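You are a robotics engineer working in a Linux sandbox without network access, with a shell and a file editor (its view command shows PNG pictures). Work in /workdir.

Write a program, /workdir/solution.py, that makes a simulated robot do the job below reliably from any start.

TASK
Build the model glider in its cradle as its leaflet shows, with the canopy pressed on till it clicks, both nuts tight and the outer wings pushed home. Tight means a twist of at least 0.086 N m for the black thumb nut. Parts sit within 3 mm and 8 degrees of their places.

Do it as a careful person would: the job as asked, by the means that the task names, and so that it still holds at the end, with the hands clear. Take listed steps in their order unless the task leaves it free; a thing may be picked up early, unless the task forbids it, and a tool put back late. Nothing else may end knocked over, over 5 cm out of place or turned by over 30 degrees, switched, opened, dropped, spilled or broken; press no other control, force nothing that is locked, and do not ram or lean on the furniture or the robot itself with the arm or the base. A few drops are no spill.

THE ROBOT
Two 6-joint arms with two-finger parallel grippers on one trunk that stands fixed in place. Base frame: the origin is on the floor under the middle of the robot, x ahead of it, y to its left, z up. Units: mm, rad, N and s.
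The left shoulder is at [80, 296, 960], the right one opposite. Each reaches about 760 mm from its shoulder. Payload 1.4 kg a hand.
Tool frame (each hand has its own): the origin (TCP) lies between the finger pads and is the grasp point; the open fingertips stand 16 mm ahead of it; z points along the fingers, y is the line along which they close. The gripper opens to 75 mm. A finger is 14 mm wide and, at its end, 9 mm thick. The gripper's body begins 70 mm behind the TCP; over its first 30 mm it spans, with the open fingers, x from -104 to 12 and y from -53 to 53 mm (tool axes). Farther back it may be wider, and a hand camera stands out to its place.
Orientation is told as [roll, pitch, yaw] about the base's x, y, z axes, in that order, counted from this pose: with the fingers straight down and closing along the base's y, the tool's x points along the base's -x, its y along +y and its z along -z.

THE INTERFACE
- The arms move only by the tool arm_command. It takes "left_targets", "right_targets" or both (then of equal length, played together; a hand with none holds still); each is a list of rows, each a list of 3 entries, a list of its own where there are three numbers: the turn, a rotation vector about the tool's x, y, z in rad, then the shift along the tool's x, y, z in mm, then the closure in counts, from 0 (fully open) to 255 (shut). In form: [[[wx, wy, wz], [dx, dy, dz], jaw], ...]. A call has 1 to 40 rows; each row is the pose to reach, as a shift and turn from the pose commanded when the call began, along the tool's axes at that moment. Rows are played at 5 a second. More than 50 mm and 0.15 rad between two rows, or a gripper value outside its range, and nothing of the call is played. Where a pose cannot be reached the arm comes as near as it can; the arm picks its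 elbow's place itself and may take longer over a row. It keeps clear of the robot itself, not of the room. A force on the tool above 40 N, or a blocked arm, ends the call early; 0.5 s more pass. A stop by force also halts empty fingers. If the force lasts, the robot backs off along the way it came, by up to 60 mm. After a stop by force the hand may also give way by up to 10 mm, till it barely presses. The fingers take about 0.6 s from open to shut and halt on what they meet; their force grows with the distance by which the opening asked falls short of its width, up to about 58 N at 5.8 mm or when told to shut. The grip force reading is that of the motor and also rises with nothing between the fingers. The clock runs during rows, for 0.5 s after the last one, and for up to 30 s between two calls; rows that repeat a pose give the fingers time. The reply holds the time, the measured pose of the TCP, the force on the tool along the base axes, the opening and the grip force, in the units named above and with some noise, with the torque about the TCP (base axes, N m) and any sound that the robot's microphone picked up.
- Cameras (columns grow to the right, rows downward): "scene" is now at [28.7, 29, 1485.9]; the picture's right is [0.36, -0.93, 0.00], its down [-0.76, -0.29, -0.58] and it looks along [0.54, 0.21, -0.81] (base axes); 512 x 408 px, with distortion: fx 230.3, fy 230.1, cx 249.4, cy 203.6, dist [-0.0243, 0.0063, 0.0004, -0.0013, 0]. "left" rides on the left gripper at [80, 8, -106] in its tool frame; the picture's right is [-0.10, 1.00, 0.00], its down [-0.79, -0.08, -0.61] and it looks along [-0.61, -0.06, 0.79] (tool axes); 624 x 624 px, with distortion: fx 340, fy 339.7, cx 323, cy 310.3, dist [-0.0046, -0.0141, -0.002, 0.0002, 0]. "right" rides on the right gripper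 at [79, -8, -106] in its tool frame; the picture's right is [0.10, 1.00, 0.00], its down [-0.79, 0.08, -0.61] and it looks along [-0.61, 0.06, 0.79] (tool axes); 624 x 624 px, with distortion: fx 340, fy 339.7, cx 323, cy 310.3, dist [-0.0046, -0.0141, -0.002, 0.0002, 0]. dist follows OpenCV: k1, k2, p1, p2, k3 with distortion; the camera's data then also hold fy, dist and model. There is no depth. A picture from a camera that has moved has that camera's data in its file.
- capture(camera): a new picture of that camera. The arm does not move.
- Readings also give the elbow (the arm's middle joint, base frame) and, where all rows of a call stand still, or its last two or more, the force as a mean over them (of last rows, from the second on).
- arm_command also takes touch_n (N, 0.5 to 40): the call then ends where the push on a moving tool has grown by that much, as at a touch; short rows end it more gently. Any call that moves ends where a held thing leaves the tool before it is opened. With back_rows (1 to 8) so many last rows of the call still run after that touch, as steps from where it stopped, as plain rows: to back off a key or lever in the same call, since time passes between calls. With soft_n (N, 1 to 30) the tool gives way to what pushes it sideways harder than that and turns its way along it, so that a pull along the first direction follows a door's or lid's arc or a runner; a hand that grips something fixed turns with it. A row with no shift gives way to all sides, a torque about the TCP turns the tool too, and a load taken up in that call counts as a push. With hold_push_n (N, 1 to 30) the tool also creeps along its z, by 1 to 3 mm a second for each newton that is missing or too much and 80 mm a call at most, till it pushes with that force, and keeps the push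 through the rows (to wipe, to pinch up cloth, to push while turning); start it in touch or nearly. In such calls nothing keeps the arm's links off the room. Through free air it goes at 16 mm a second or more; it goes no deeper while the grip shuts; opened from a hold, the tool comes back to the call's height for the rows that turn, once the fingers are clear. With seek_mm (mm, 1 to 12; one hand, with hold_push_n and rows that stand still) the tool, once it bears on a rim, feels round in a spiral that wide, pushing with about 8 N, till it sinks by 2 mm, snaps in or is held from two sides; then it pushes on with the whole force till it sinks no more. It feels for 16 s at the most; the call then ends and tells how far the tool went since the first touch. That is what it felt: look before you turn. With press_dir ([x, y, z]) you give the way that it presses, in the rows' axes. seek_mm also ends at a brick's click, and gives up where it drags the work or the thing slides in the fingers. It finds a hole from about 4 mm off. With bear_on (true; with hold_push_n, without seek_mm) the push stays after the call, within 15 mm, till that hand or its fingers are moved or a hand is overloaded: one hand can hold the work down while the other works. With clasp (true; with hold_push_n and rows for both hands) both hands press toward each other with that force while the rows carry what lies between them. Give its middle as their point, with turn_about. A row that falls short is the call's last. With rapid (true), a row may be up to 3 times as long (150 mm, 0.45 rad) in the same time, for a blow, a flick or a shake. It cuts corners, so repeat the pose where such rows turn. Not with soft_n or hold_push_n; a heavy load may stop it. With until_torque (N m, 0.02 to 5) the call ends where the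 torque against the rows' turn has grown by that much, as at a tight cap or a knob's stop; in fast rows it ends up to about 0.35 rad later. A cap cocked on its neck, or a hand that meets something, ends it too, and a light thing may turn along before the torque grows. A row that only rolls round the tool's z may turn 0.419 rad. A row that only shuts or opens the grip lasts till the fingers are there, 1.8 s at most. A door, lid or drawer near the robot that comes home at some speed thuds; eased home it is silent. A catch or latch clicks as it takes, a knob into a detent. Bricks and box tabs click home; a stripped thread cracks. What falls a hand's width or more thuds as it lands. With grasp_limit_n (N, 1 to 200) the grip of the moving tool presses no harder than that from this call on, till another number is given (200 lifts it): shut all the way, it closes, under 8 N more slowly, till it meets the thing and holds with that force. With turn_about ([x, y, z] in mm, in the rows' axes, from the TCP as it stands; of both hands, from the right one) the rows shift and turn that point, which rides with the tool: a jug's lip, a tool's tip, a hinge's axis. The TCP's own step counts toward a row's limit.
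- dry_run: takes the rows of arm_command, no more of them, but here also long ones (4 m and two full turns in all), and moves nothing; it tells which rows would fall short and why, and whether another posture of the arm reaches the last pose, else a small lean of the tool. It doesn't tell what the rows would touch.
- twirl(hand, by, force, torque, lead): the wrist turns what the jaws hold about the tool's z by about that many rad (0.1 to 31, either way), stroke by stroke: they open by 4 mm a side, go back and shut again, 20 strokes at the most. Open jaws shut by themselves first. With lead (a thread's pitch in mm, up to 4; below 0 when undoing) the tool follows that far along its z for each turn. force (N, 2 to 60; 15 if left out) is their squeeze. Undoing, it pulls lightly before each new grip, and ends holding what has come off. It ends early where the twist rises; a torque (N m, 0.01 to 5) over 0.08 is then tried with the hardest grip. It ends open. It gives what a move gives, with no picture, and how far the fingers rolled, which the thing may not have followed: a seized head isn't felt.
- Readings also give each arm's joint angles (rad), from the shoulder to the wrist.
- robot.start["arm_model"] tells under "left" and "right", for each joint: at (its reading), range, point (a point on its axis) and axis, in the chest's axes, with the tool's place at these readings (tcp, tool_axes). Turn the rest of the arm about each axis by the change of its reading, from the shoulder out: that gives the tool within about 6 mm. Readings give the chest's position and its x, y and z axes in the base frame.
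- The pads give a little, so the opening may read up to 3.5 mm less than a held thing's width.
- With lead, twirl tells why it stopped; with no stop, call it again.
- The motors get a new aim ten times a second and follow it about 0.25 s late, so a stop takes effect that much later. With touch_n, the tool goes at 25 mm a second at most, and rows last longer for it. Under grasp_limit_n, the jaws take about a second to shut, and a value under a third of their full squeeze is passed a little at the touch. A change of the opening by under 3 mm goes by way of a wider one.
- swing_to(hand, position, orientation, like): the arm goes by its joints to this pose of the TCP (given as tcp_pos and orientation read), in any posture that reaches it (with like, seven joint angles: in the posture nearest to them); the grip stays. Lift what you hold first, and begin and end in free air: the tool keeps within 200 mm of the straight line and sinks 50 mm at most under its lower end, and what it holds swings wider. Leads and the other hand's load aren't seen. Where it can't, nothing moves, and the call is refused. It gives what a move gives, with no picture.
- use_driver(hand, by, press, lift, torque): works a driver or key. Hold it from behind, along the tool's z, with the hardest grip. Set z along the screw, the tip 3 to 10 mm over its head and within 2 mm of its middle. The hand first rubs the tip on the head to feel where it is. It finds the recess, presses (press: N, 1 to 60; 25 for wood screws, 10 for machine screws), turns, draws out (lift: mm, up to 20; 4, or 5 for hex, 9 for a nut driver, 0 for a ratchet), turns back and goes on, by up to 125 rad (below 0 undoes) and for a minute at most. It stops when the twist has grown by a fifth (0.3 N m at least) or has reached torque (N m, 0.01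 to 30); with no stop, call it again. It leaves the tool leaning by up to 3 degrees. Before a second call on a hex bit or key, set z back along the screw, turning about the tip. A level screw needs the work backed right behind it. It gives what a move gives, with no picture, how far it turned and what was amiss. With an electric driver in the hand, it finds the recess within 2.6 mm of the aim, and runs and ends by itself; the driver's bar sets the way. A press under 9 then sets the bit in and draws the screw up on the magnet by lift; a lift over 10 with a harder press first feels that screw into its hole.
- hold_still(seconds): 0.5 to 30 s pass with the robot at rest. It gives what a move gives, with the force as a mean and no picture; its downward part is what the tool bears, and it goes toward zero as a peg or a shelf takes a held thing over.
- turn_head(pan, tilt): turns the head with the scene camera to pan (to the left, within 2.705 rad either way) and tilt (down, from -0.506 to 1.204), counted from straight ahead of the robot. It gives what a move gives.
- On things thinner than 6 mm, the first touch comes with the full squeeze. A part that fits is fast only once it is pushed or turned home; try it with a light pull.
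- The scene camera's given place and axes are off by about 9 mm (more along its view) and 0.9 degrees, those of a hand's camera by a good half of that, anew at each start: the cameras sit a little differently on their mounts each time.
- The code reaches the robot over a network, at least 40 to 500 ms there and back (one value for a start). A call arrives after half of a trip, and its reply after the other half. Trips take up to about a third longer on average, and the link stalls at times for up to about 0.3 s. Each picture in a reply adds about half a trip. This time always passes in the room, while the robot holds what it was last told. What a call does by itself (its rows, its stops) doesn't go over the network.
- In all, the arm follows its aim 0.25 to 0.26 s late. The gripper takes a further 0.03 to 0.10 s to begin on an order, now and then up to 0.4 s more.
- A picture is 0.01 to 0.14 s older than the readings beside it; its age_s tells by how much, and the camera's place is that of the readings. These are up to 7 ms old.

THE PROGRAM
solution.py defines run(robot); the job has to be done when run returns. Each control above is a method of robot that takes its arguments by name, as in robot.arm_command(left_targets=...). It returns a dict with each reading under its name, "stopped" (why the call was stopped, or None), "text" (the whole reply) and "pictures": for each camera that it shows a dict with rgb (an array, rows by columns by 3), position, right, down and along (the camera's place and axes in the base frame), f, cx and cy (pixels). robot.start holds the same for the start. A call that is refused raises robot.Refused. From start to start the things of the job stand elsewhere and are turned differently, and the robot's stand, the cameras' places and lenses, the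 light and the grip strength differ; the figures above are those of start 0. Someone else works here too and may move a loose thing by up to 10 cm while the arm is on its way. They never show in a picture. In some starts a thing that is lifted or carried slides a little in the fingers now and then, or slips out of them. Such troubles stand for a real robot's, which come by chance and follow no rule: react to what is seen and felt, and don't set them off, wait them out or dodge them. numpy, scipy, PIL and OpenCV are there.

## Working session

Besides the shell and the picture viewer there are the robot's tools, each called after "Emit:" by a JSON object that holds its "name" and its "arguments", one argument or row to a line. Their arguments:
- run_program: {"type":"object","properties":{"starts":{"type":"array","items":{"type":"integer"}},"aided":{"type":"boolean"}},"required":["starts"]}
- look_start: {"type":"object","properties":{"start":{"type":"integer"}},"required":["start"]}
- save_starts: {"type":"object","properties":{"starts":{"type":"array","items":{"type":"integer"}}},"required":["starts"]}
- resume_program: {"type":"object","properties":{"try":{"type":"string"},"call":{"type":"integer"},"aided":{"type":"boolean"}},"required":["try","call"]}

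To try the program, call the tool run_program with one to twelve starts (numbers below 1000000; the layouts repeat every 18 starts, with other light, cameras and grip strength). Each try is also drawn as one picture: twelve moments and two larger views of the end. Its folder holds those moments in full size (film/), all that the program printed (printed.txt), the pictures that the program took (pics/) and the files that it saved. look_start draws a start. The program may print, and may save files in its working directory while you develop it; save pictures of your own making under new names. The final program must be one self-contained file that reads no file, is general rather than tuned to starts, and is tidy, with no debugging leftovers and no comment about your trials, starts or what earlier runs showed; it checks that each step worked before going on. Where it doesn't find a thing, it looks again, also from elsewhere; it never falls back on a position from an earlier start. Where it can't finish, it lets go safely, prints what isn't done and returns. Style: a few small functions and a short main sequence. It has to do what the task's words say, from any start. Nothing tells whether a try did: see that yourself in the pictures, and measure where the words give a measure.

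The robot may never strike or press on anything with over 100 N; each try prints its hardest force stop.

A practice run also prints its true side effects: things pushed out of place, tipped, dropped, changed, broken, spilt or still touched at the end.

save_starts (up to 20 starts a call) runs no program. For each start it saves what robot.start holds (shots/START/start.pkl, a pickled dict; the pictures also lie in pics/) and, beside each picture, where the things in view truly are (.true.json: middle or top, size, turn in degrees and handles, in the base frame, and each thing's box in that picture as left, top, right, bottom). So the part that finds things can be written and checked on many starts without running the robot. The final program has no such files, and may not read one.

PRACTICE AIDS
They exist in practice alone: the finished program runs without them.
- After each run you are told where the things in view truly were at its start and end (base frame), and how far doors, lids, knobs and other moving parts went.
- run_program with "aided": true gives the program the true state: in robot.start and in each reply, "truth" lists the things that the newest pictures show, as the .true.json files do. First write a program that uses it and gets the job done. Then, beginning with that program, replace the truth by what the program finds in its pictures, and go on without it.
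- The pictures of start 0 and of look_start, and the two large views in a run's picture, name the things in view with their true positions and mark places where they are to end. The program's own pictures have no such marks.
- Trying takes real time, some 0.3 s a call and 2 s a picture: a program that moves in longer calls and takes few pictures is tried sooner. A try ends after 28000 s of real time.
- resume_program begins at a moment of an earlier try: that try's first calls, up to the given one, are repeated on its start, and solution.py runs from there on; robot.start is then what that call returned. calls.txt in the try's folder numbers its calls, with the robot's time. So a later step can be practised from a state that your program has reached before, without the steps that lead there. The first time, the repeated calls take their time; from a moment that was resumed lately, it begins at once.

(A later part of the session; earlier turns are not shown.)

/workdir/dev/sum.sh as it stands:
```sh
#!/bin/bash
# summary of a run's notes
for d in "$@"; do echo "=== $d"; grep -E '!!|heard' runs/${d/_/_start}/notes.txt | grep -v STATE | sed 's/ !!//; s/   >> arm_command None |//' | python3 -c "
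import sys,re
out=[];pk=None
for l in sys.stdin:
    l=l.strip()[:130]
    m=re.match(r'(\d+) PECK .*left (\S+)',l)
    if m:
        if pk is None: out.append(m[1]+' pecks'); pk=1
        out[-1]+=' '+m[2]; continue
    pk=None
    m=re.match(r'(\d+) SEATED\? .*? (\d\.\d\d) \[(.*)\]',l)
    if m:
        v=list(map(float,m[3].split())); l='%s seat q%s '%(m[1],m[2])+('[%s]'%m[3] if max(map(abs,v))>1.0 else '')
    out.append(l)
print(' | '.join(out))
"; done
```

```bash
cd /workdir; dev/sum.sh 024_54 024_57 024_60 024_62 | sed 's/PLAN /\n/g' | cut -c1-700
```

```text
=== 024_54
54 SURVEY batter 1.04 weight 1.01 fin 1.04 pod 1.00 | 54 STOPOVER pod left 1.1 [462.3 349.9 740.0 0.0 0.0 1.6] | 80 STOPOVER fin left 1.4 [596.8 275.0 759.8 0.0 -0.0 0.3] | 97 pecks 18.4 14.8 10.4 5.2 0.9 | 111 
fuselage right 1.7 [12 0 29 0 -45 0] | 133 pecks 13.5 11.5 9.9 12.0 11.5 10.1 7.2 2.1 -0.4 -1.0 -0.7 | 159 seat q0.65  | 159 
battery left 1.7 [-2 0 33 0 -10 0] | 178 pecks 19.0 16.5 12.1 9.2 5.6 2.1 0.5 0.8 -0.3 | 200 seat q0.81 [0.4 0.1 -0.3 0.3 1.1 0.1] | 200 
weight left 1.8 [0 5 34 -20 -20 -88] | 221 pecks 18.0 14.1 10.3 7.4 2.9 1.2 0.9 0.9 | 241 seat q0.64  | 241 
canopy left 2.0 [6 -0 19 0 -10 0] | 262 pecks 18.0 13.8 10.9 8.9 5.2 1.5 -1.3 -1.9 | 277 heard: snap | 278 pecks -1.4 | 284 seat q0.58 [0.4 -0.6 -1.8 0.2 -0.8 -0.0] | 284 STOPOVER tailplane None 0.0 [4.0 -14.0 0.0 -0.0 -0.0 0.8] | 284 DRAG right [-5 0 23 0 -45 0] | 289 TWIST [11 13 -0 -0 -0 -46] | 293 TWIST [14 12 -0 -0 0 -46] | 295 TWIST [15 11 -0 -0 1 -43] | 300 TWIST [15 11 0 -0 -0 -42] | 300 DRAG right [-5 0 23 0 -45 0] | 304 TWIST [15 11 0 -0 -0 -42] | 308 TWIST [17 10 -0 -0 -0 -42] | 310 TWIST [18 9 -1 -0 0 -39] | 315 TWIST [19 9 -0 -0 -0 -38] | 315 DRAG right [-5 1 23 -4 -45 -9] | 319 TWIST [19 10 -0 -0 -0 -38] | 322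 TWIST [22 10 -1 -0 0 -39] | 324 TWIST [24 9 -1 -0 1 -37] | 329 TWIST
=== 024_57
51 SURVEY batter 1.02 weight 1.01 fin 1.08 pod 0.97 | 51 STOPOVER fin left 1.3 [532.7 174.7 758.6 -0.0 -0.0 0.5] | 72 pecks 16.9 13.6 10.8 7.3 3.5 0.5 | 88 
fuselage right 1.3 [14 0 30 0 -30 0] | 109 pecks 13.2 10.3 6.8 3.9 1.7 0.8 0.5 1.3 0.8 | 131 seat q0.77  | 131 
battery left 1.6 [4 -0 34 31 -0 176] | 153 pecks 19.3 13.2 8.9 2.8 0.4 0.5 0.2 | 171 seat q0.86 [-0.1 0.2 -0.2 0.0 -1.1 -0.4] | 171 
weight left 1.9 [5 -0 34 39 -0 175] | 192 pecks 17.6 14.7 11.1 8.2 7.7 1.9 0.8 0.7 | 212 seat q0.61  | 212 
canopy left 2.4 [7 -0 19 0 -5 0] | 229 pecks 15.8 13.9 11.7 7.4 5.2 3.2 0.8 -0.3 -0.8 -0.1 | 248 heard: snap | 249 pecks -1.1 | 250 heard: pop | 255 seat q0.62  | 255 STOPOVER tailplane None 0.0 [0.0 0.0 0.0 -0.0 0.0 -0.6] | 255 DRAG right [-3 -5 23 16 -43 38] | 260 TWIST [-0 0 -0 0 -0 35] | 263 TWIST [-1 3 -0 -0 0 35] | 265 TWIST [-0 3 -1 -0 0 31] | 267 TWIST [-1 2 -0 -0 0 30] | 272 TWIST [-1 2 0 -0 -0 30] | 272 DRAG right [-2 -4 24 12 -33 39] | 276 TWIST [1 2 -1 0 -0 30] | 279 TWIST [1 3 -1 0 -0 30] | 281 TWIST [1 1 -1 -0 -1 27] | 283 TWIST [-1 -0 -1 -0 -1 24] | 288 TWIST [1 0 -0 -0 -0 24] | 288 DRAG right [-2 -5 24 14 -38 38] | 292 TWIST [2 -1 -0 -0 -0 24] | 295 TWIST [1 4 -1 -0 -0 24] | 
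tailplane right 5.1 [-0 -9 15 43 -43 82] askew -0.60 | 341 pecks 12.9 12.2 11.8 9.7 8.1 3.2 1.5 1.0 0.9 | 362 DRAG left [-5 3 22 -9 -49 -19] | 366 TWIST [0 -6 6 11 -7 -33] | 369 TWIST [-0 -6 9 6 5 -32] | 371 TWIST [-0 -7 14 2 8 -36] | 376 TWIST [-0 -7 13 13 10 -36] | 376 DRAG left [-5 3 22 -9 -49 -19] | 379 TWIST [-0 -3 11 13 8 -36] | 382 TROUBLE tailplane the tailplane does not show under the fingers | 386 DRAG left [-5 3 22 -9 -49 -19] | 389 TROUBLE tailplane the tailplane does not show under the fingers | 393 DRAG left [-5 3 22 -9 -49 -19] | 396 TROUBLE tailplane the tailplane does not show under the fingers | 400 DRAG left [-5 3 22 -9 -49 -19] | 403 TROUBLE tailplane the tailplane does n
=== 024_60
55 SURVEY fusela 1.06 canopy 1.08 fin 1.03 | 55 STOPOVER canopy left 2.4 [461.3 481.1 740.0 0.0 0.0 -1.6] | 82 STOPOVER pod left 3.0 [419.5 258.3 740.0 0.0 0.0 0.8] | 106 
fuselage right 1.5 [14 0 30 0 -35 0] | 127 pecks 11.6 7.9 5.0 1.4 0.4 0.3 | 143 seat q0.73  | 143 
battery left 1.5 [-2 0 33 0 -10 0] | 163 pecks 18.6 15.5 11.0 8.2 3.8 1.0 0.7 0.5 | 183 seat q0.86 [0.2 -0.2 -0.2 0.1 1.2 0.0] | 183 
weight left 2.0 [2 1 33 -13 -3 -149] | 204 pecks 19.3 16.0 11.4 6.2 3.7 2.2 2.0 0.8 0.2 -0.8 -3.0 -3.3 -3.5 | 234 seat q0.63  | 234 
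canopy left 2.4 [9 -0 19 0 5 0] | 255 pecks 17.9 13.7 9.9 4.7 -0.2 -0.9 -0.7 | 267 TROUBLE canopy the canopy has not clicked | 280 
canopy left 2.6 [7 -0 19 0 -5 0] | 301 pecks 16.9 13.1 8.6 5.6 1.6 | 310 heard: snap | 311 pecks -0.7 -0.0 -0.1 | 321 seat q0.66  | 321 STOPOVER tailplane None 0.0 [0.0 0.0 0.0 -0.0 -0.0 -0.6] | 321 DRAG right [-3 -5 23 16 -43 38] | 326 TWIST [-0 0 -1 0 -0 35] | 329 TWIST [1 4 -1 -0 0 35] | 331 TWIST [2 1 -1 -0 0 32] | 333 TWIST [0 -1 -1 -0 0 28] | 338 TWIST [2 -0 -0 -0 -0 28] | 338 DRAG right [-2 -4 24 12 -33 39] | 342 TWIST [3 -0 -1 0 -0 28] | 345 TWIST [2 3 -1 0 -0 28] | 347 TWIST [2 3 -1 -0 -0 21] | 349 TWIST [4 2 -1 -0 -0 16] | 354 TWIST [4 2 -0 0 -0 16] | 354 DRAG left [-4 -2 24 7 -39 19] | 359 TWIST [5 6 5 0 -1 16] | 363 TWIST [9 7 4 -0 -0 15] | 365 TWIST [6 4 4 0 -0 7] | 367 TWIST [1
tailplane right 5.1 [-0 -9 15 43 -43 82] askew -0.60 | 393 pecks 16.7 12.8 8.9 4.8 1.8 1.5 1.6 | 410 DRAG left [-3 0 24 0 -35 0] | 414 TWIST [-0 -3 9 11 -7 -32] | 418 TWIST [-0 -2 8 -4 -13 -33] | 420 TWIST [1 -0 8 -2 -13 -21] | 422 TWIST [1 1 8 -1 -13 -9] | 424 TWIST [1 2 4 -0 -1 1] | 426 TWIST [1 1 4 -0 -1 0] | 428 TWIST [1 2 3 0 -1 1] | 430 TWIST [1 1 3 0 1 1] | 432 TWIST [1 1 3 0 -0 1] | 434 TWIST [1 1 3 0 1 1] | 436 TWIST [1 1 3 0 -0 1] | 441 TWIST [1 1 4 -0 -0 0] | 442 seat q0.91  | 442 
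wing centre right 3.1 [0 -46 14 27 -27 86] | 462 pecks 23.6 23.2 20.3 16.5 13.0 9.7 4.8 -0.2 -0.4 -0.6 | 486 seat q0.89  | 486 
wing nut left 1.6 [-2 -1 19 3 -10 30] | 505 pecks 9.4 6.1 3.3 -1.1 -0.9 -1.2 | 522 stroke left 24 [-0.7 -1.8 19.3 -1.7 2.5 0.1] | 616 turned 6.06 | 623 seat q0.99  | 623 
tail nut left 1.8 [-1 -4 20 16 -21 73] | 644 pecks 7.8 6.5 2.6 2.8 -0.2 -0.6 -0.5 | 663 stroke left 23 [-4.4 -4.5 19.0 -1.0 2.4 0.3] | 766 turned 6.31 | 773 seat q0.66  | 773 
fin left 1.5 [2 -0 39 0 -35 0] | 794 pecks 18.9 13.5 5.4 0.6 0.2 0.1 | 810 seat q0.86  | 810 
pod left 1.0 [-5 0 59 0 -20 0] | 831 pecks 20.0 16.1 15.8 15.8 15.8 15.7 15.8 16.1 15.8 15.9 20.9 16.7 16.0 15.9 16.1 16.0 16.2 16.1 16.3 16.1 19.8 19.9 19.9 19.9 19.8 19.8 19.7 19.7 19.8 | 907 TROUBLE pod the pod does not go in | 927 TROUBLE pod the pod is not where it was | 976 SURVEY pod 0.72 | 976 STOPPED the pod could not be found | 978 END t=1816 cpu=177
=== 024_62
55 SURVEY batter 0.88 canopy 1.03 | 55 
fuselage right 1.3 [14 0 30 0 -30 0] | 76 pecks 13.8 8.0 3.4 -0.1 -0.8 -0.5 | 92 seat q0.78  | 92 
battery right 2.3 [8 -0 31 76 -0 162] | 113 pecks 14.5 22.9 18.6 15.6 8.1 5.7 1.4 0.3 -0.2 -0.1 -0.1 | 146 seat q0.58 [-0.3 0.1 -1.0 -0.0 1.5 0.3] | 146 
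weight left 1.9 [4 2 34 -32 -9 -146] | 164 pecks 19.6 13.7 9.7 4.9 0.3 0.7 0.4 | 182 seat q0.63  | 182 
canopy left 2.0 [5 -0 20 0 -15 0] | 199 pecks 16.9 12.7 10.1 8.0 6.1 | 208 heard: snap | 209 pecks 0.6 1.0 1.3 | 219 seat q0.57 [0.5 -0.2 -0.3 -0.2 1.2 0.0] | 219 STOPOVER tailplane None 0.0 [-12.0 -0.0 0.0 0.0 0.0 -0.3] | 219 DRAG right [-2 0 24 0 -30 0] | 224 TWIST [11 9 0 0 -0 19] | 228 TWIST [12 12 0 0 -0 19] | 230 TWIST [8 7 0 0 -0 13] | 232 TWIST [3 2 -0 -0 -0 6] | 234 TWIST [1 1 0 -0 -0 2] | 239 TWIST [2 1 1 0 -0 2] | 239 
tailplane right 4.8 [-0 -2 11 43 -43 82] askew -0.85 | 257 pecks 20.4 13.5 8.2 6.0 5.6 0.1 -2.4 -2.0 -2.4 | 278 DRAG left [-5 -1 22 4 -50 9] | 282 TWIST [-1 -6 3 12 -4 -47] | 286 TWIST [-0 -5 2 -1 -8 -48] | 288 TWIST [-0 -4 3 -1 -12 -41] | 290 TWIST [1 -3 3 1 -11 -30] | 292 TWIST [1 -2 4 2 -11 -19] | 294 TWIST [2 -0 0 -1 1 -7] | 299 TWIST [3 0 2 -1 1 -1] | 299 DRAG left [-4 6 22 -19 -52 -37] | 302 TWIST [-2 2 1 1 1 0] | 305 TWIST [-3 1 0 1 1 -1] | 310 TWIST [-3 1 1 0 1 -2] | 310 DRAG left [-4 6 22 -19 -52 -37] | 313 TWIST [4 -0 2 -1 -1 -3] | 317 TWIST [4 0 2 0 -0 -3] | 319 TWIST [4 0 0 1 4 -2] | 324 TWIST [4 -0 2 -1 -1 -3] | 325 seat q0.88 [0.3 -0.2 -0.0 -0.8 -0.6 -1.8] | 325 
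wing centre right 3.2 [0 -46 14 23 -23 87] | 346 pecks 25.8 21.8 15.6 8.4 1.0 -0.3 -0.7 -0.8 | 366 seat q0.74  | 366 
wing nut left 1.8 [-4 -1 20 3 -20 15] | 369 TROUBLE wing nut the wing nut lies elsewhere | 369 
wing nut left 1.8 [-0 -5 20 20 -20 88] | 387 pecks 10.6 6.9 4.8 5.2 4.7 4.0 1.9 1.3 1.4 | 410 stroke left 24 [-3.6 -3.0 19.5 -0.9 2.6 0.2] | 508 turned 6.10 | 514 seat q0.98 [0.1 0.0 0.0 1.1 -0.3 -0.0] | 514 
tail nut left 2.3 [-5 6 18 -18 -42 -42] | 520 TROUBLE tail nut the tail nut lies elsewhere | 524 
tail nut left 2.4 [-8 -2 18 6 -45 14] | 545 pecks 11.0 6.7 3.0 2.9 2.5 -0.6 -0.6 -0.7 | 566 stroke left 8 [-8.2 5.6 14.7 0.6 1.9 -0.4] | 582 TROUBLE tail nut the tail nut does not come tight | 588 stroke left 8 [-8.2 5.6 14.7 0.6 1.9 -0.4] | 619 TROUBLE tail nut the tail nut does not come tight | 620 TROUBLE tail nut the left arm was stopped: out of reach | 626 stroke left 8 [-8.2 5.6 14.7 0.6 1.9 -0.4] | 637 TROUBLE tail nut the tail nut does not come tight | 643 stroke left 8 [-8.2 5.6 14.7 0.6 1.9 -0.4] | 649 TROUBLE tail nut the tail nut does not come tight | 655 stroke left 8 [-8.2 5.6 14.7 0.6 1.9 -0.4] | 661 TROUBLE tail nut the tail nut does not come tight | 668 stroke right 8 [-2.7 
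fin left 4.2 [1 0 55 0 -60 0] | 944 TROUBLE fin the fin is not where it was | 982 STOPPED the left arm was stopped: out of reach | 984 END t=1606 cpu=153
```

```bash
cd /workdir; dev/sum.sh 024_55 024_59 024_67 024_71 | sed 's/PLAN /\n/g' | cut -c1-600 | grep -E '===|TROUBLE|DRAG|wing |nut'; dev/sum.sh 024_62 | sed 's/PLAN /\n/g' | tail -2 | head -1 | cut -c700-1800
```

```text
=== 024_55
tailplane right 4.8 [-0 -8 12 39 -39 83] askew -1.10 | 341 pecks 14.4 10.0 8.7 4.9 1.6 1.3 1.4 | 358 DRAG left [-6 -2 22 5 -55 9] | 362 TWIST [-6 -6 6 14 -3 -61] | 365 TROUBLE tailplane the tailplane does not show under the fingers | 369 DRAG left [-6 -2 22 5 -55 9] | 372 TWIST [-3 -5 4 15 -2 -61] | 375 TROUBLE tailplane the tailplane does not show under the fingers | 379 DRAG left [-6 -2 22 5 -55 9] | 382 TWIST [-4 -5 4 14 -1 -65] | 386 TROUBLE tailplane the tailplane does not show under the fingers | 390 DRAG left [-4 -2 24 7 -39 19] | 393 TWIST [-3 -7 4 13 -2 -65] | 396 TWIST [-3 -6 2 6 -6 
wing centre right 3.1 [0 -46 14 27 -27 86] | 457 pecks 24.4 19.7 15.4 11.5 6.3 1.0 0.6 0.5 | 477 seat q0.88  | 477 
wing nut left 1.7 [-3 -2 20 5 -19 30] | 480 TROUBLE wing nut the wing nut lies elsewhere | 480 
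wing nut left 1.6 [-3 -3 20 8 -19 44] | 482 TROUBLE wing nut the wing nut lies elsewhere | 482 
wing nut left 1.6 [-4 1 20 -3 -20 -15] | 502 pecks 9.3 6.2 1.5 -0.5 -0.8 -0.6 | 519 stroke left 24 [-0.9 -1.7 19.3 -1.6 2.5 0.1] | 609 turned 6.14 | 616 seat q0.99  | 616 
tail nut left 2.0 [-7 2 19 -5 -40 -14] | 636 pecks 10.8 6.9 3.7 3.6 3.5 3.3 -0.2 -0.2 0.0 | 659 stroke left 16 [-6.5 -2.8 18.6 -0.5 2.4 0.2] | 662 TROUBLE tail nut the left arm cannot reach that far | 668 stroke left 14 [-6.8 -2.1 18.6 -0.4 2.4 0.1] | 831 turned 6.10 | 838 seat q0.66  | 838 
green wing left 2.0 [0 44 14 -23 -23 -87] | 932 pecks 32.5 28.8 24.5 21.2 15.9 10.5 5.1 -0.9 -2.5 -2.4 -2.2 | 958 seat q0.89 [-0.1 -0.4 0.6 -1.1 0.2 -0.1] | 958 
red wing left 2.0 [0 -34 14 -16 -16 -89] | 976 pecks 34.2 30.2 27.2 24.2 21.8 18.9 15.4 11.7 7.6 2.6 -0.9 -2.0 -2.8 -2.5 -3.1 | 1010 seat q0.89  | 1012 END t=1824 cpu=161
=== 024_59
canopy left 2.0 [5 -0 20 0 -15 0] | 252 pecks 18.6 14.2 10.5 5.1 | 259 heard: snap | 260 pecks -0.4 -0.1 -0.6 | 270 seat q0.65 [0.4 -0.1 -1.5 0.3 -1.0 0.2] | 270 STOPOVER tailplane None 0.0 [-12.0 0.0 0.0 -0.0 -0.0 -0.3] | 270 DRAG right [-2 0 24 0 -30 0] | 275 TWIST [12 5 -1 0 -0 20] | 278 TWIST [15 6 -1 -0 -0 20] | 280 TWIST [10 3 -1 -0 -0 13] | 282 TWIST [4 -0 -1 0 -0 7] | 284 TWIST [2 -0 -1 0 -0 4] | 289 TWIST [3 -1 -1 0 -0 4] | 289 
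tailplane right 4.9 [-0 -1 12 39 -39 83] askew -0.85 | 308 pecks 15.1 8.6 5.3 2.1 1.2 1.3 | 323 DRAG left [-4 -1 24 3 -40 10] | 327 TWIST [-0 -5 8 14 -4 -45] | 330 TWIST [-0 -5 9 -3 -13 -48] | 332 TWIST [1 -5 9 -1 -12 -37] | 334 TWIST [1 -4 8 0 -12 -25] | 336 TWIST [2 -2 8 2 -12 -13] | 338 TWIST [3 0 5 1 1 1] | 340 TWIST [4 0 4 1 1 1] | 342 TWIST [4 0 4 0 1 1] | 344 TWIST [4 0 4 0 1 1] | 346 TWIST [4 -0 4 0 1 1] | 348 TWIST [4 -0 4 0 1 2] | 353 TWIST [3 -0 5 0 -1 1] | 354 seat q0.84  | 354 
wing centre left 3.3 [0 -34 14 -27 -27 -86] | 356 TROUBLE wing centre there is no room to take the wing centre that way | 356 
wing centre left 5.1 [0 -34 17 -27 -27 -86] | 373 pecks 21.6 18.2 14.5 9.6 5.6 0.9 -0.5 -0.9 -1.1 | 395 seat q0.78  | 395 
wing nut left 1.7 [-3 2 20 -5 -19 -30] | 415 pecks 10.1 5.7 -0.7 -1.4 -1.5 | 430 stroke left 24 [-0.9 -1.7 19.3 -1.6 2.5 0.1] | 522 turned 6.09 | 529 seat q0.99  | 529 
tail nut left 1.8 [-4 4 19 -12 -28 -44] | 550 pecks 10.8 7.8 4.1 0.5 -0.1 0.1 | 567 stroke left 22 [-5.4 -4.6 18.6 -0.8 2.3 0.3] | 675 turned 6.11 | 682 seat q0.59  | 682 
green wing left 1.9 [0 15 14 -20 -20 -88] | 782 pecks 31.6 27.1 23.6 19.7 15.9 11.5 9.0 5.3 0.3 -1.7 -2.5 -3.0 -3.1 -6.1 -2.8 -3.3 | 818 seat q0.95 [0.1 -0.7 0.6 -1.5 0.3 0.4] | 818 
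red wing left 1.8 [0 -35 14 -12 -12 -89] | 839 pecks 32.5 29.1 27.8 24.6 23.2 21.3 18.9 15.1 11.4 8.7 5.3 1.8 -0.1 -1.5 -1.7 -1.8 | 875 seat q0.90 [0.2 0.6 1.7 1.5 -0.2 -0.0] | 877 END t=1682 cpu=150
=== 024_67
canopy left 2.1 [6 -0 19 0 -10 0] | 272 pecks 18.4 16.5 12.4 10.0 6.7 2.7 | 283 heard: snap | 284 pecks 0.2 0.0 -0.8 | 294 seat q0.67 [0.4 -0.2 -0.5 0.3 1.5 -0.1] | 294 STOPOVER tailplane None 0.0 [0.0 0.0 0.0 0.0 -0.0 -0.3] | 294 DRAG right [-2 0 24 0 -30 0] | 299 TWIST [1 -1 -0 -0 -0 20] | 303 TWIST [3 -1 -1 -0 -0 20] | 305 TWIST [0 -1 -0 -0 -0 14] | 307 TWIST [-2 -1 -0 -0 -0 8] | 309 TWIST [-1 -0 -0 -0 -0 4] | 314 TWIST [-1 -1 0 -0 -0 4] | 314 
tailplane right 4.2 [-0 -7 13 31 -31 86] askew -0.35 | 333 pecks 9.7 15.8 16.7 17.5 22.3 20.7 23.7 25.8 22.9 17.0 10.8 5.8 4.6 5.3 4.9 -1.5 -2.5 -2.5 | 380 DRAG right [-3 -5 23 16 -43 38] | 383 TWIST [-5 -5 2 9 -8 -19] | 386 TWIST [-5 -4 1 5 -9 -19] | 388 TWIST [-4 -3 1 7 -10 -8] | 390 TWIST [-4 -2 -4 0 1 1] | 395 TWIST [-4 -2 -3 1 -0 2] | 396 seat q0.82 [0.7 0.6 -0.3 1.0 -0.6 1.5] | 396 
wing centre right 3.7 [0 37 14 12 -12 89] | 417 pecks 24.3 20.3 16.5 14.2 10.8 4.8 0.1 0.1 0.1 | 439 seat q0.86  | 439 
wing nut left 1.6 [-3 2 20 -5 -19 -30] | 461 pecks 9.4 6.7 3.3 -0.1 -0.4 -1.4 -1.7 -1.6 | 483 stroke right 24 [0.6 -1.8 19.3 -2.5 1.8 0.2] | 580 turned 6.16 | 587 seat q0.99  | 587 
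tail nut left 2.0 [4 6 19 -41 -24 -114] | 609 pecks 11.6 8.6 5.1 3.0 3.1 3.0 -0.1 -0.2 -0.2 | 633 stroke right 20 [-1.2 -7.0 18.6 -1.6 1.9 0.6] | 755 turned 6.48 | 761 seat q0.69  | 761 
pod left 1.2 [-6 0 59 0 -30 0] | 814 TROUBLE pod the pod does not sit in the fingers as it should | 830 
green wing left 1.8 [0 13 14 -12 -12 -89] | 891 pecks 33.1 28.7 25.6 21.2 17.8 13.5 8.6 4.6 0.0 -1.2 -5.2 -4.9 -5.3 | 921 seat q0.96  | 921 
red wing right 2.0 [-0 -62 14 8 -8 89] | 941 pecks 34.1 29.1 24.4 20.1 13.5 7.8 3.6 -1.6 -2.5 -6.5 -6.6 -7.0 | 969 seat q0.91  | 971 END t=1795 cpu=160
=== 024_71
53 SURVEY pod 1.01 red wi 0.98 | 53 STOPOVER tail nut left 2.0 [400.0 275.0 740.0 0.0 0.0 0.3] | 80 
tailplane right 5.0 [-0 -0 13 31 -31 86] askew -0.85 | 288 pecks 14.3 13.1 10.4 5.6 1.5 1.2 -0.6 -1.0 -0.5 | 309 DRAG right [-5 -3 22 10 -54 18] | 312 TWIST [-4 -6 4 13 -4 -46] | 315 TWIST [-4 -6 4 -1 -11 -49] | 317 TWIST [-3 -4 4 0 -11 -37] | 319 TWIST [-3 -4 5 13 -4 -33] | 321 TWIST [-3 -5 5 10 -5 -36] | 326 TWIST [-2 -4 5 8 -7 -30] | 326 DRAG right [-2 -5 24 14 -38 38] | 329 TWIST [1 -4 4 10 -8 -29] | 332 TWIST [1 -3 3 5 -11 -28] | 334 TWIST [2 -1 4 6 -10 -17] | 336 TWIST [2 0 1 -1 -7 -6] | 338 TWIST [2 2 -1 -2 0 -3] | 343 TWIST [2 3 -1 0 -1 4] | 343 DRAG right [-3 -5 22 17 -48 37] | 346 TW
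wing centre right 3.6 [0 35 14 20 -20 88] | 373 pecks 24.9 21.3 17.2 13.2 8.1 3.2 0.3 0.4 0.2 | 395 seat q0.81  | 395 
wing nut right 1.8 [-4 -2 20 7 -24 29] | 413 pecks 11.2 4.9 -0.3 -1.5 -1.5 | 428 stroke right 24 [0.6 -2.8 19.5 -2.3 1.8 0.3] | 525 turned 6.10 | 532 seat q0.99  | 532 
tail nut right 2.3 [-7 -4 18 12 -44 28] | 552 pecks 12.0 10.1 7.4 3.9 0.2 -2.0 -1.2 -1.2 | 573 stroke right 15 [-3.2 -6.3 18.6 -1.3 2.1 0.5] | 723 turned 6.10 | 729 seat q0.66  | 729 
green wing right 1.9 [0 33 14 20 -20 88] | 838 pecks 30.2 26.6 26.0 25.7 23.4 21.5 19.6 16.7 13.0 9.3 5.2 2.4 31.5 27.9 25.6 22.5 18.4 14.4 9.7 3.6 -2.4 -4.3 -4.6 -4.7 | 897 seat q0.89 [0.1 -0.7 1.6 -1.5 -0.2 0.4] | 897 
red wing right 1.9 [0 -13 14 12 -12 89] | 918 pecks 34.7 31.2 28.6 25.0 22.9 19.6 15.5 12.2 7.1 3.6 0.1 -1.1 -1.7 -2.2 -5.5 -5.1 -5.8 | 956 seat q0.93 [-0.1 0.3 0.6 1.1 0.2 -0.1] | 958 END t=1795 cpu=165
 -9.6 14.7 -1.3 1.7 0.8] | 931 turned 5.41 | 937 seat q0.82  | 937 
```

View /workdir/runs/024_start54/film.png

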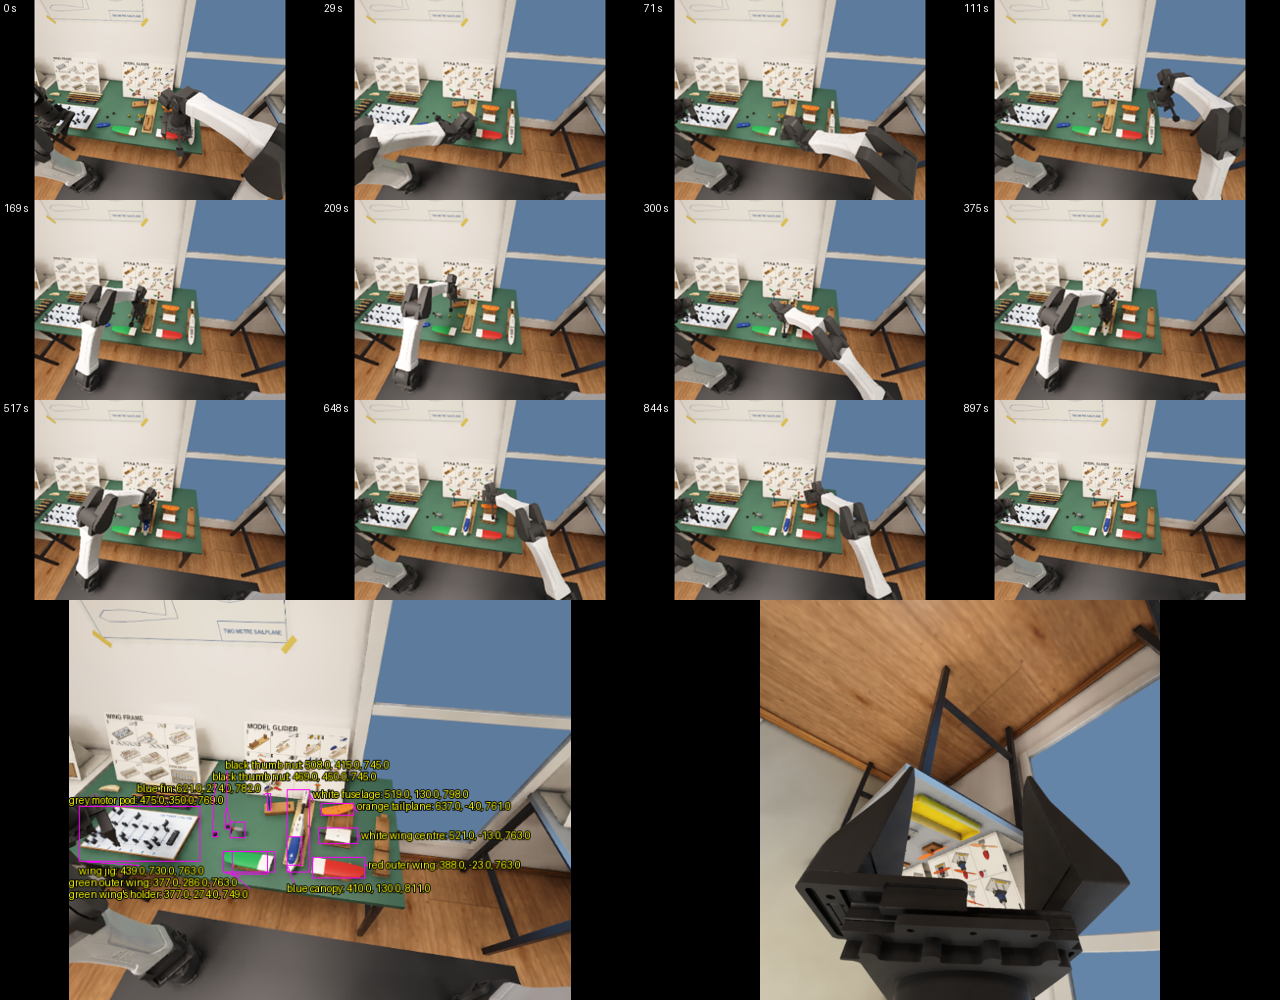

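```bash
cd /workdir; cat dev/tr.py dev/pk.py dev/fits.py; sed -n '/^81[0-9] /,/^840 /p' runs/024_start60/notes.txt | cut -c1-170 | head -50
```

```text
"""tr.py RUN_START FROM TO name [step]: true centre/yaw/tilt of all things with that name, call by call (only changes)"""
import sys,pickle
D=pickle.load(open('/workdir/runs/'+sys.argv[1].replace('_','_start')+'/log.pkl','rb'));a,b=map(int,sys.argv[2:4]);last=None;out=[]
for e in D['log']:
    if a<=e['n']<=b:
        c=[t for t in e['rep'].get('truth') or [] if sys.argv[4] in t['name'] and ('holder' in sys.argv[4] or 'holder' not in t['name'])]
        s=' '.join('(%d,%d,%d y%d t%d)'%(*t['centre'],t['yaw'],t['tilt']) for t in c)
        if s and s!=last: out.append('%d%s'%(e['n'],s));last=s
print(' '.join(out))
"""pk.py RUN_START FROM TO name [full]: true offsets (from where the part is at call TO) at the ends of pecks"""
import sys,pickle,re,numpy as np
run='/workdir/runs/'+sys.argv[1].replace('_','_start');a,b=map(int,sys.argv[2:4]);name=sys.argv[4];full=len(sys.argv)>5
NUT=name;name='nut' if 'nut' in name else name
D=pickle.load(open(run+'/log.pkl','rb'));T={e['n']:e['rep'].get('truth') for e in D['log']}
def find(n,name,near=None):
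    c=[t for t in T.get(n) or [] if name in t['name'] and ('holder' in name or 'holder' not in t['name'])]
    if not c: return None
    if len(c)>1: c.sort(key=lambda t:-t['centre'][0]*(1 if NUT=='tail nut' else -1)+1000*(t['centre'][2]<790) if near is None else np.linalg.norm(np.array(t['centre'])-near))
    return c[0]
ref=next(find(n,name) for n in range(b,0,-1) if find(n,name));print('ref',ref['centre'],ref['yaw'],ref['tilt'])
def tr(n):
    t=find(n,name,ref['centre'])
    return '' if not t else 'T(%+d %+d %+d y%+d t%d)'%(*(np.array(t['centre'])-ref['centre']),(t['yaw']-ref['yaw']+180)%360-180,t['tilt'])
lines=[l.rstrip() for l in open(run+'/notes.txt') if l.split()[0].isdigit() and a<=int(l.split()[0])<=b]
last=None;poise=None
for l in lines:
    n=int(l.split()[0])
    if full:
        l=re.sub(r' (T|dj) \[[^]]*\]','',l)
        if sys.argv[5]=='1' or re.search(sys.argv[5],l): print(l[:150],tr(n))
        continue
    if ' poise' in l: poise=n
    if ' adv' in l: last=l
    if 'PECK' in l: print(n,'poise',tr(poise),'end',tr(n),re.search(r'adv \S+ \S+',last)[0],re.search(r'err \[[^]]*\]',last)[0],l[l.index('['):-3])
"""fits.py size RUN:AT[-AT][:name] ... : overlays of the fits made in runs; size<0 shows whole pictures"""
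import sys,pickle,glob,cv2,numpy as np
sys.path.insert(0,'/workdir/dev')
from geo import save
import logs
size=int(sys.argv[1]);whole=size<0;size=abs(size);ims=[];C={}
for spec in sys.argv[2:]:
    run,at,name=(spec+':').split(':')[:3];a,b=(at.split('-')*2)[:2]
    run=run.replace('_','_start')
    if run not in C: C[run]=logs.fits(run)
    for f in C[run]:
        if int(a)<=f['at']<=int(b) and name in f['name']:
            im=cv2.imread(f['file'])[...,::-1];uv=f['uv'] if len(f['uv']) else np.array([[0,0],[623,623.]])
            c=(uv.min(0)+uv.max(0))/2;s=size/(np.ptp(uv,axis=0).max()+40)
            if whole: c,s=np.array([312,312]),size/624
            M=np.array([[-s,0,size/2+s*c[0]],[0,-s,size/2+s*c[1]]])
            im=cv2.warpAffine(im,M,(size,size),flags=cv2.INTER_CUBIC if s>1 else cv2.INTER_AREA)
            for u in np.rint(uv@M[:,:2].T+M[:,2]).astype(int).clip(1,size-1): im[u[1],u[0]]=(255,0,255);im[u[1]-1,u[0]]=(255,255,255)
            cv2.putText(im,'%s %d %s %.2f'%(run.split('start')[1],f['at'],f['name'],f['q']),(3,14),0,.5,(255,255,0));ims.append(im)
save(ims[:20],'/tmp/m1.png',min(len(ims),1600//size))
810 FIT cradle q0.63 at [426.2 137.1 739.4] [-0.1 -0.4 1.3] moved [3.4 -2.4 -0.1] [-0.1 -0.4 1.1]
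810 FIT fuselage q0.68 at [430.4 136.4 769.1] [0.1 -0.5 1.5] moved [-0.2 -0.6 0.0] [0.2 -0.1 0.3]
810 FIT fin q0.86 at [646.9 142.2 803.1] [0.1 -0.5 1.5] moved [-0.1 -0.0 0.7] [0.0 -0.0 -0.1]
810 SEATED? fin 0.86 [-0.0 -0.0 0.7 0.0 -0.0 -0.1] !!
810 STATE fin t=1461 cpu=133
810 PLAN pod left 1.0 [-5 0 59 0 -20 0]  !!
812 FIT pod q0.67 at [420.8 259.7 739.5] [-0.1 0.1 45.6] moved [0.7 1.0 -0.5] [-0.1 0.0 0.5]
814 poise l z816.3 err [-0.7 -1.9 -0.4] rot [-0.3 -0.1 0.2] lag [-1.3 2.3 -3.4] F [0 0 1] T [0.03 0.06 -0.02] dj [4 9 3 -4 3 -9] w30.8
815 poise l z815.8 err [-1.2 -0.3 -0.9] rot [-0.1 0.4 0.3] lag [-0.3 2.0 -2.7] F [0 1 1] T [-0.03 0.03 -0.01] dj [2 5 6 -12 4 -12] w30.8
816 FIT pod q0.60 at [420.9 260.1 739.3] [0.2 -0.0 45.6] moved [0.2 0.3 -0.7] [0.2 0.0 0.1]
818 poise l z798.4 err [-1.6 -1.1 0.0] rot [-0.5 0.1 0.1] lag [-0.5 1.5 -3.7] F [0 0 0] T [-0.01 0.00 0.00] dj [-0 12 1 -6 8 -4] w25.7
819 poise l z796.8 err [-2.2 -0.8 -1.6] rot [-0.1 0.3 0.1] lag [1.2 2.0 -2.1] F [-2 1 0] T [-0.02 0.00 -0.02] dj [2 9 -2 -7 8 -8] w25.7
820 poise l z798.5 err [1.6 -0.3 0.1] rot [-0.1 -0.2 0.3] lag [-1.0 2.1 -2.7] F [-0 -1 1] T [0.00 0.02 -0.01] dj [1 8 2 -5 8 -10] w25.7
821 poise l z797.3 err [-0.3 -0.2 -1.1] rot [0.1 0.1 0.1] lag [-0.2 2.2 -1.6] F [-1 2 1] T [-0.06 -0.04 0.03] dj [3 4 2 -5 5 -12] w25.7
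822 shut 18.3 l z797.5 err [-0.2 0.7 -0.9] rot [0.1 0.1 0.3] lag [-0.3 1.3 -1.8] F [1 -0 0] T [0.00 0.02 0.01] dj [-0 5 3 -7 6 -13] w15.9
823 lift l z803.9 err [-2.3 0.5 -1.6] rot [0.1 0.5 -0.0] lag [2.4 0.7 3.4] F [0 0 0] T [-0.01 -0.05 -0.01] dj [0 -7 -5 1 5 -13] w15.9
824 lift l z828.6 err [-0.2 -0.0 1.2] rot [0.1 0.5 -0.0] lag [1.7 0.8 2.7] F [-0 1 -1] T [-0.04 -0.05 -0.01] dj [1 -11 6 -11 3 -13] w15.9
825 FIT pod q0.60 at [421.2 260.6 770.0] [0.1 -0.2 45.7] moved [0.2 0.0 -0.2] [-0.1 -0.7 0.1]
825 FIT pod q0.60 at [421.3 260.6 769.9] [0.1 -0.2 45.8] moved [0.3 0.1 -0.3] [-0.1 -0.7 0.2]
825 outlook (-35, -35, 25) -0.79
827 FIT pod q0.63 at [468.3 104.5 854.0] [0.0 0.3 2.0] moved [-0.4 -0.1 0.2] [-0.4 0.2 0.1]
827 FIT pod q0.61 at [468.2 104.5 854.0] [0.2 1.7 2.0] moved [0.1 -0.2 0.0] [-0.3 1.5 0.1]
827 FIT cradle q0.76 at [424.5 141.8 740.9] [0.0 0.2 0.0] moved [2.1 0.5 0.6] [0.0 0.2 -0.2]
827 FIT fuselage q0.77 at [429.3 142.0 770.7] [0.2 0.3 -0.0] moved [0.1 0.1 -0.0] [0.2 0.1 -0.0]
830 trim l z882.9 err [0.7 1.0 1.9] rot [-0.2 0.1 0.6] lag [-0.2 -0.4 -2.0] F [-2 1 -0] T [0.01 -0.01 0.00] dj [-2 1 7 -10 1 -9] w16.5
831 FIT pod q0.43 at [504.9 142.2 823.2] [-0.2 0.3 0.3] moved [-0.1 -0.1 -0.9] [-0.6 0.0 -0.2]
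831 FIT pod q0.48 at [508.4 142.1 821.7] [-0.1 -1.4 0.3] moved [2.5 -0.2 -2.3] [-0.6 -1.7 -0.2]
831 FIT cradle q0.75 at [423.8 141.4 741.0] [0.1 0.2 0.1] moved [-0.7 -0.3 0.1] [0.0 -0.0 0.1]
831 PECK pod [2.1 1.2 -0.0] st 0 left 20.0 !!
832 stir l z878.5 err [0.5 0.9 -0.4] rot [-0.2 0.1 0.6] lag [-0.6 -1.3 -1.7] F [2 -1 0] T [-0.01 0.04 0.00] dj [-4 1 6 -8 1 -7] w16.5
833 FIT pod q0.38 at [503.4 141.9 818.3] [0.4 -1.4 0.8] moved [-1.1 0.5 -1.2] [0.3 -1.9 0.2]
833 FIT pod q0.35 at [488.6 138.0 820.3] [-3.6 13.6 1.6] moved [-8.5 -1.3 -1.0] [-3.8 13.1 1.0]
833 FIT cradle q0.74 at [424.2 141.3 740.4] [0.1 0.2 0.1] moved [-0.3 -0.5 -0.5] [0.0 -0.0 0.0]
833 PECK pod [0.2 -0.0 -0.0] st 0 left 16.1 !!
834 stir l z877.9 err [0.8 -0.4 3.6] rot [-0.2 -0.3 0.7] lag [-0.9 0.1 -5.6] F [-2 0 1] T [-0.02 -0.02 -0.01] dj [-1 7 10 -12 -2 -12] w16.5
835 FIT pod q0.39 at [504.4 141.8 817.9] [1.1 -1.8 0.8] moved [-1.0 0.7 -1.4] [1.1 -1.8 0.1]
835 FIT pod q0.44 at [499.7 135.8 816.6] [-4.4 3.4 1.8] moved [-3.0 -2.3 -3.2] [-4.5 3.4 1.1]
835 FIT cradle q0.75 at [423.6 141.3 740.6] [0.1 0.2 0.1] moved [-0.9 -0.4 -0.3] [0.0 -0.0 0.0]
835 PECK pod [1.7 -0.9 -0.0] st 1 left 15.8 !!
836 stir l z877.8 err [2.8 -1.0 3.8] rot [-0.4 -0.5 0.6] lag [-2.7 0.8 -5.9] F [-0 0 2] T [-0.02 0.02 0.04] dj [-2 4 15 -10 -0 -10] w16.5
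837 FIT pod q0.36 at [506.2 141.9 817.7] [1.6 -1.8 1.2] moved [-0.9 1.1 -1.7] [1.7 -1.6 0.5]
837 FIT pod q0.47 at [499.2 133.7 817.5] [-6.8 4.9 1.1] moved [-4.4 -2.9 -2.6] [-6.7 5.1 0.4]
837 FIT cradle q0.75 at [424.0 141.5 740.6] [0.1 0.2 0.1] moved [-0.5 -0.2 -0.3] [0.0 0.0 0.0]
837 PECK pod [3.1 -1.5 -0.0] st 2 left 15.8 !!
838 stir l z878.0 err [2.0 -0.8 4.2] rot [-0.6 -0.6 0.6] lag [-1.8 0.6 -6.4] F [1 -0 2] T [0.00 0.04 0.05] dj [-2 11 7 -5 1 -10] w16.5
839 FIT pod q0.27 at [504.3 140.5 818.9] [-0.0 0.4 0.4] moved [-1.2 0.1 -0.9] [0.2 0.7 -0.3]
839 FIT pod q0.42 at [503.2 134.7 816.4] [-6.0 0.9 1.8] moved [-2.1 -2.6 -3.6] [-5.8 1.2 1.2]
839 FIT cradle q0.74 at [424.1 141.7 740.8] [0.1 0.2 0.1] moved [-0.4 -0.0 -0.0] [0.1 -0.0 0.0]
839 PECK pod [2.7 -1.5 -0.0] st 3 left 15.8 !!
840 stir l z877.9 err [2.1 -1.8 4.0] rot [-0.5 -0.8 0.5] lag [-1.8 1.5 -6.2] F [0 -0 3] T [-0.04 0.04 0.05] dj [2 12 4 -1 -3 -11] w16.5
```

```bash
cd /workdir; cat src/20_models.py
```

```text
# ---------------------------------------------------------------- models of the parts

UP, SPARE_SLOT = (0, 0, 1), (0, 80, 0)
COLOURS = {  # typical colour, tolerance of its tint, darkest and lightest value
    'mat': ((75, 115, 92), 0.03, 40, 190), 'white': ((240, 238, 232), 0.035, 130, 400), 'black': ((42, 44, 43), 0.05, 0, 75),
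    'grey': ((68, 70, 72), 0.025, 45, 150), 'steel': ((160, 155, 155), 0.05, 70, 400), 'hole': ((120, 110, 100), 1.0, 0, 400),
    'blue': ((38, 64, 135), 0.08, 50, 230), 'red': ((226, 55, 48), 0.07, 110, 400), 'green': ((58, 185, 92), 0.05, 110, 300),
    'orange': ((237, 122, 38), 0.045, 150, 400), 'yellow': ((160, 135, 22), 0.06, 60, 400), 'brass': ((165, 128, 38), 0.045, 65, 400),
    'olive': ((74, 71, 29), 0.085, 30, 400), 'copper': ((130, 62, 20), 0.08, 35, 300), 'wood': ((152, 106, 61), 0.04, 60, 250), 'ply': ((205, 173, 116), 0.03, 120, 400)}


def mirrored(points):
    points = np.array(points, float)
    return np.vstack([points, points[::-1] * (1, -1, 1)])


def box(x0, x1, y0, y1, z0, z1):
    return np.array(list(product((x0, x1), (y0, y1), (z0, z1))), float)


def slab(outline, z0, z1):
    return mirrored([(x, y, z) for z in (z0, z1) for x, y in outline])


def oblong(x0, x1, half, z):
    return mirrored([(x0, half, z), (x1, half, z)])


def ring(x, z, radius, count=16):
    angles = np.arange(count) * 2 * np.pi / count
    return np.c_[x + radius * np.cos(angles), radius * np.sin(angles), np.full(count, z)]


def upright(x, *profile, count=24):
    """A turned body on a vertical axis, from (height, radius) pairs."""
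    return np.vstack([ring(x, z, radius, count) for z, radius in profile])


def lying(z, *profile, count=20):
    """A turned body along x, from (x, radius) pairs."""
    return upright(z, *profile, count=count)[:, ::-1]


def cradle_shape():
    def cheek(x0, x1, y0, y1, z0, z1):
        return np.array([(x, y, z) for x in (x0, x1) for y, z in ((y0, z0), (y1, z0), (y1, z1), (y0 + ~4.46, z1), (y0, z1 - ~2.26))])
    plate, half, end, top, post, post_half, inner, outer = ~8.46, ~23.54, ~55.14, ~29.76, ~45.54, ~14.40, ~18.51, ~40.99
    cheeks = [cheek(x0, x1, inner, half, top, ~46.66) for x0, x1 in ((-end, -outer), (outer, end))]
    cheeks.append(cheek(~188.05, ~200.11, ~9.44, post_half, post, ~55.70))
    solids = [('ply', slab([(~-71.01, 36), (~223.84, 36)], 0, plate)), ('wood', box(-end, end, -half, half, plate, top)),
              ('wood', box(~182.18, ~205.90, -post_half, post_half, plate, post))]
    return Shape(solids + [('wood', c * (1, side, 1)) for c in cheeks for side in (1, -1)], [('hole', oblong(~-26.76, ~34.45, ~3.69, top), UP)])


def fuselage_shape():
    deck, half, seat, seat_half, tail, tail_half = ~29.76, ~17.82, ~45.71, ~13.71, ~31.57, ~9.15
    sections = [(~-116.56, ~2.92, ~23.14, 15), (~-110.58, ~8.03, ~26.55, 8), (~-98.81, ~12.78, ~29.18, 3), (~-80.57, ~16.35, deck, 0),
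                (~-59.17, half, deck, 0), (~50.91, half, deck, 0), (~80.08, ~13.51, deck, 8), (~107.30, ~6.74, deck, 18)]
    hull = mirrored([(x, w, top - drop) for x, w, top, _ in sections for drop in (0, 1)])
    belly = mirrored([point for x, w, top, low in sections for point in
                      ((x, w - 0.3, top - 1), (x, w - 0.3, 0.6 * low + 0.4 * top), (x, 0.7 * w, 0.9 * low + 0.1 * top), (x, 0.4 * w, low))])
    solids = [('white', hull), ('', belly), ('black', lying(~23.75, (105, 5), (159, 5))), ('black', box(~-30.60, ~29.19, -3, 3, ~-8.09, 0)),
              ('white', slab([(~-3.89, seat_half), (~50.53, seat_half), (~76.06, ~9.75), (~89.26, ~6.03)], deck, seat)),
              ('white', box(~158.80, ~232.09, -tail_half, tail_half, ~17.77, tail))]
    for x, foot, top, radius in ((~19.32, seat, ~63.20, 2.4), (~43.26, seat, ~52.14, 2), (~175.06, tail, ~45.12, 2.4), (~195.02, tail, ~37.89, 2)):
        solids.append(('steel', upright(x, (foot, radius), (top, radius), count=12)))
    holes = [ring(~-68.60, deck, ~7.44, 24), oblong(~-55.16, ~-14.16, ~9.50, deck), oblong(~65.27, ~83.06, ~2.87, seat), oblong(~207.02, ~226.86, ~2.90, tail)]
    x0, x1, z0, z1 = ~-55.58, ~44.25, ~17.96, ~22.00
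    stripe = np.array([(x0, half, z0), (x1, half, z0), (x1, half, z1), (x0, half, z1)])
    return Shape(solids, [('hole', hole, UP) for hole in holes] + [('hole', stripe * (1, side, 1), (0, side, 0)) for side in (1, -1)])


def aerofoil(y, front=-28, rear=28, thickness=1.0):
    profile = [(-28, 0), (-28, ~4.52), (~-25.23, ~7.15), (~-17.18, ~9.60), (-8, 10), (~6.29, ~8.37), (28, ~2.96), (28, 0)]
    return np.array([(front + (x + 28) / 56 * (rear - front), y, z * thickness) for x, z in profile])


def centre_shape():
    end, front, rear, under, over, slope = ~44.37, ~-13.12, ~-3.19, ~3.21, ~6.16, ~0.12
    sections = ((end, 0, 0), (~65.29, 0, 0), (~70.24, ~2.47, ~0.96))
    tongue = np.array([(x, y, z + slope * (y - end)) for y, dx, dz in sections for x in (front + dx, rear - dx) for z in (under + dz, over - dz)])
    return Shape([('white', mirrored(aerofoil(end))), ('black', tongue), ('black', tongue * (1, -1, 1))],
                 [('hole', ring(~-10.13, ~9.85, ~2.84), UP), ('hole', ring(~13.83, ~6.05, ~2.34), UP)])


def wing_shape(colour, side):
    joint = aerofoil(~40.23)
    outer = [joint, aerofoil(~110.49, ~-25.94, ~24.84, ~0.87), aerofoil(~155.09, ~-20.12, ~20.91, ~0.66), aerofoil(170, ~-9.25, ~16.84, ~0.41)]
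    x0, x1, z0, z1 = ~-13.67, ~-2.60, ~3.43, ~6.82
    socket = np.array([(x0, 0, z0), (x1, 0, z0), (x1, 0, z1), (x0, 0, z1)])
    return Shape([('white', np.vstack([aerofoil(0), joint]) * (1, side, 1)), (colour, np.vstack(outer) * (1, side, 1))],
                 [('hole', socket, (0, -side, 0))])


def tailplane_shape():
    top, tip = ~5.74, ~66.18
    return Shape([('orange', slab([(~-21.29, ~12.00), (~-10.30, ~58.09), (~-1.22, tip), (21, tip)], 0, top))],
                 [('hole', ring(~-7.19, top, ~2.93), UP), ('hole', ring(~12.84, top, ~2.41), UP)])


def pod_shape():
    axis, radius, rear, hub, prop, half, tab = ~48.75, ~9.15, ~12.06, ~19.08, ~22.10, ~4.46, ~8.59
    stations = ((3, 0.5, ~2.41), (~15.41, ~1.09, ~4.09), (~30.24, 0.8, ~2.17))
    blade = np.array([(prop + s * dx, y, s * dz) for y, dx, dz in stations for s in (1, -1)] + [(prop + 1, 13, 0), (prop - 1, 13, 0)])
    return Shape([('grey', lying(axis, (~-22.15, ~2.20), (~-17.07, ~7.13), (~-9.11, radius), (rear, radius))),
                  ('copper', lying(axis, (rear, 7.5), (hub, 7.5))), ('black', lying(axis, (hub, ~3.75), (~24.70, ~3.58), (~29.49, 0.5), count=10)),
                  ('black', blade + (0, 0, axis)), ('black', blade * (1, -1, -1) + (0, 0, axis)),
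                  ('grey', box(~-10.57, ~10.49, -half, half, 12, axis - 7)), ('grey', box(-tab, tab, -2.5, 2.5, 0, 12))])


def fin_shape():
    top = ~55.86
    outline = ((~-12.14, 0), (~4.82, ~51.88), (~9.84, top), (~25.66, top), (~29.83, ~51.95), (~25.81, 0))
    return Shape([('blue', mirrored([(x, 3, z) for x, z in outline])), ('', box(-9.5, 9.5, -2.5, 2.5, -11, 0))])


def canopy_shape():
    sections = ((-46, ~5.68, ~1.77), (~-37.92, ~12.07, ~10.95), (~-23.34, ~16.35, ~17.62), (~0.08, ~17.39, ~21.23), (~24.62, ~17.27, ~20.98), (46, ~16.47, ~19.01))
    arch = np.abs([(np.cos(a), np.sin(a)) for a in np.linspace(0, np.pi / 2, 7)]) ** ~0.63
    return Shape([('blue', mirrored([(x, half * c, height * s) for x, half, height in sections for c, s in arch]))])


def battery_shape():
    label = ~16.88
    return Shape([('yellow', box(-20, 20, -9, 9, 0, 24))], [('yellow', oblong(-label, label, ~6.39, 24), UP)])


def weight_shape():
    """The weight, whose bright side mirrors the mat."""
    return Shape([('olive', upright(0, (0, 5.5), (1.5, 7), (22, 7))), ('brass', upright(0, (22, 7), (22.5, 7), (24, 5.5)))])


def nut_shape():
    return Shape([('black', upright(0, (0, 7.9), (1, 8.9), (10, 8.9), (11, 7.9)))])


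def rack_shape(front, rear, half, rail):
    """A holder's plate and its two rails, under a part that lies on them."""
    return Shape([('', box(front, rear, -half, half, -18, -12))]
                 + [('', box(front + 5, rear - 5, y - 4, y + 4, -12, 0)) for y in (rail, -rail)])


def trestle_shape():
    """The fuselage's holder, under the fuselage."""
    cheeks = [box(x, x + 20, y, y + 8, 0, 16) for x, y in product((-60, 36), (-26, 18))]
    return Shape([('', block) for block in (box(-61, 189, -26, 26, -16, 0), box(165, 189, -15, 15, 0, 16), *cheeks)])


def stand_shape():
    """The fin's holder with its spare slot, under the fin."""
    return Shape([('wood', box(-25, 25, -20, 100, -20, 0))], [('hole', oblong(-10.3, 10.3, 3.3, 0) + SPARE_SLOT, UP)])


def finger_shape(side):
    """A finger in the tool's frame, with the jaws shut."""
    sections = ((16, -6.6, 5.7, 0.3, 2.7), (2.2, -18.6, 5.8, 0.35, 5.0), (-12.8, -31.9, 5.9, 1.15, 7.7), (-54.4, -68.7, 6.2, 3.5, 25.0))
    corners = np.array([(x, side * y, z) for z, far, near, inner, outer in sections for x in (far, near) for y in (inner, outer)])
    return Shape([('', corners[k:k + 8]) for k in (0, 4, 8)] + [('', box(-97, 6.2, -25 * side, 26 * side, -64, -55))],
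                 [('hole', corners[[2, 6, 14, 15, 11, 3]], (1, 0, 0)), ('hole', corners[[0, 4, 12, 14, 6, 2]], (0, -side, 0))])


def hand_shape():
    """The gripper's body, the wrist and the camera on its stalk, in the tool's frame."""
    camera = apply(pose((80, 0, -106), ry(-0.66)), box(-15, 15, -24, 24, -28, 0))
    return Shape([('black', box(-104, 12, -53, 53, -100, -62)), ('', upright(-44, (-200, 70), (-125, 70), (-100, 35), count=8)),
                  ('black', camera), ('', box(0, 85, -20, 20, -140, -112))])
```

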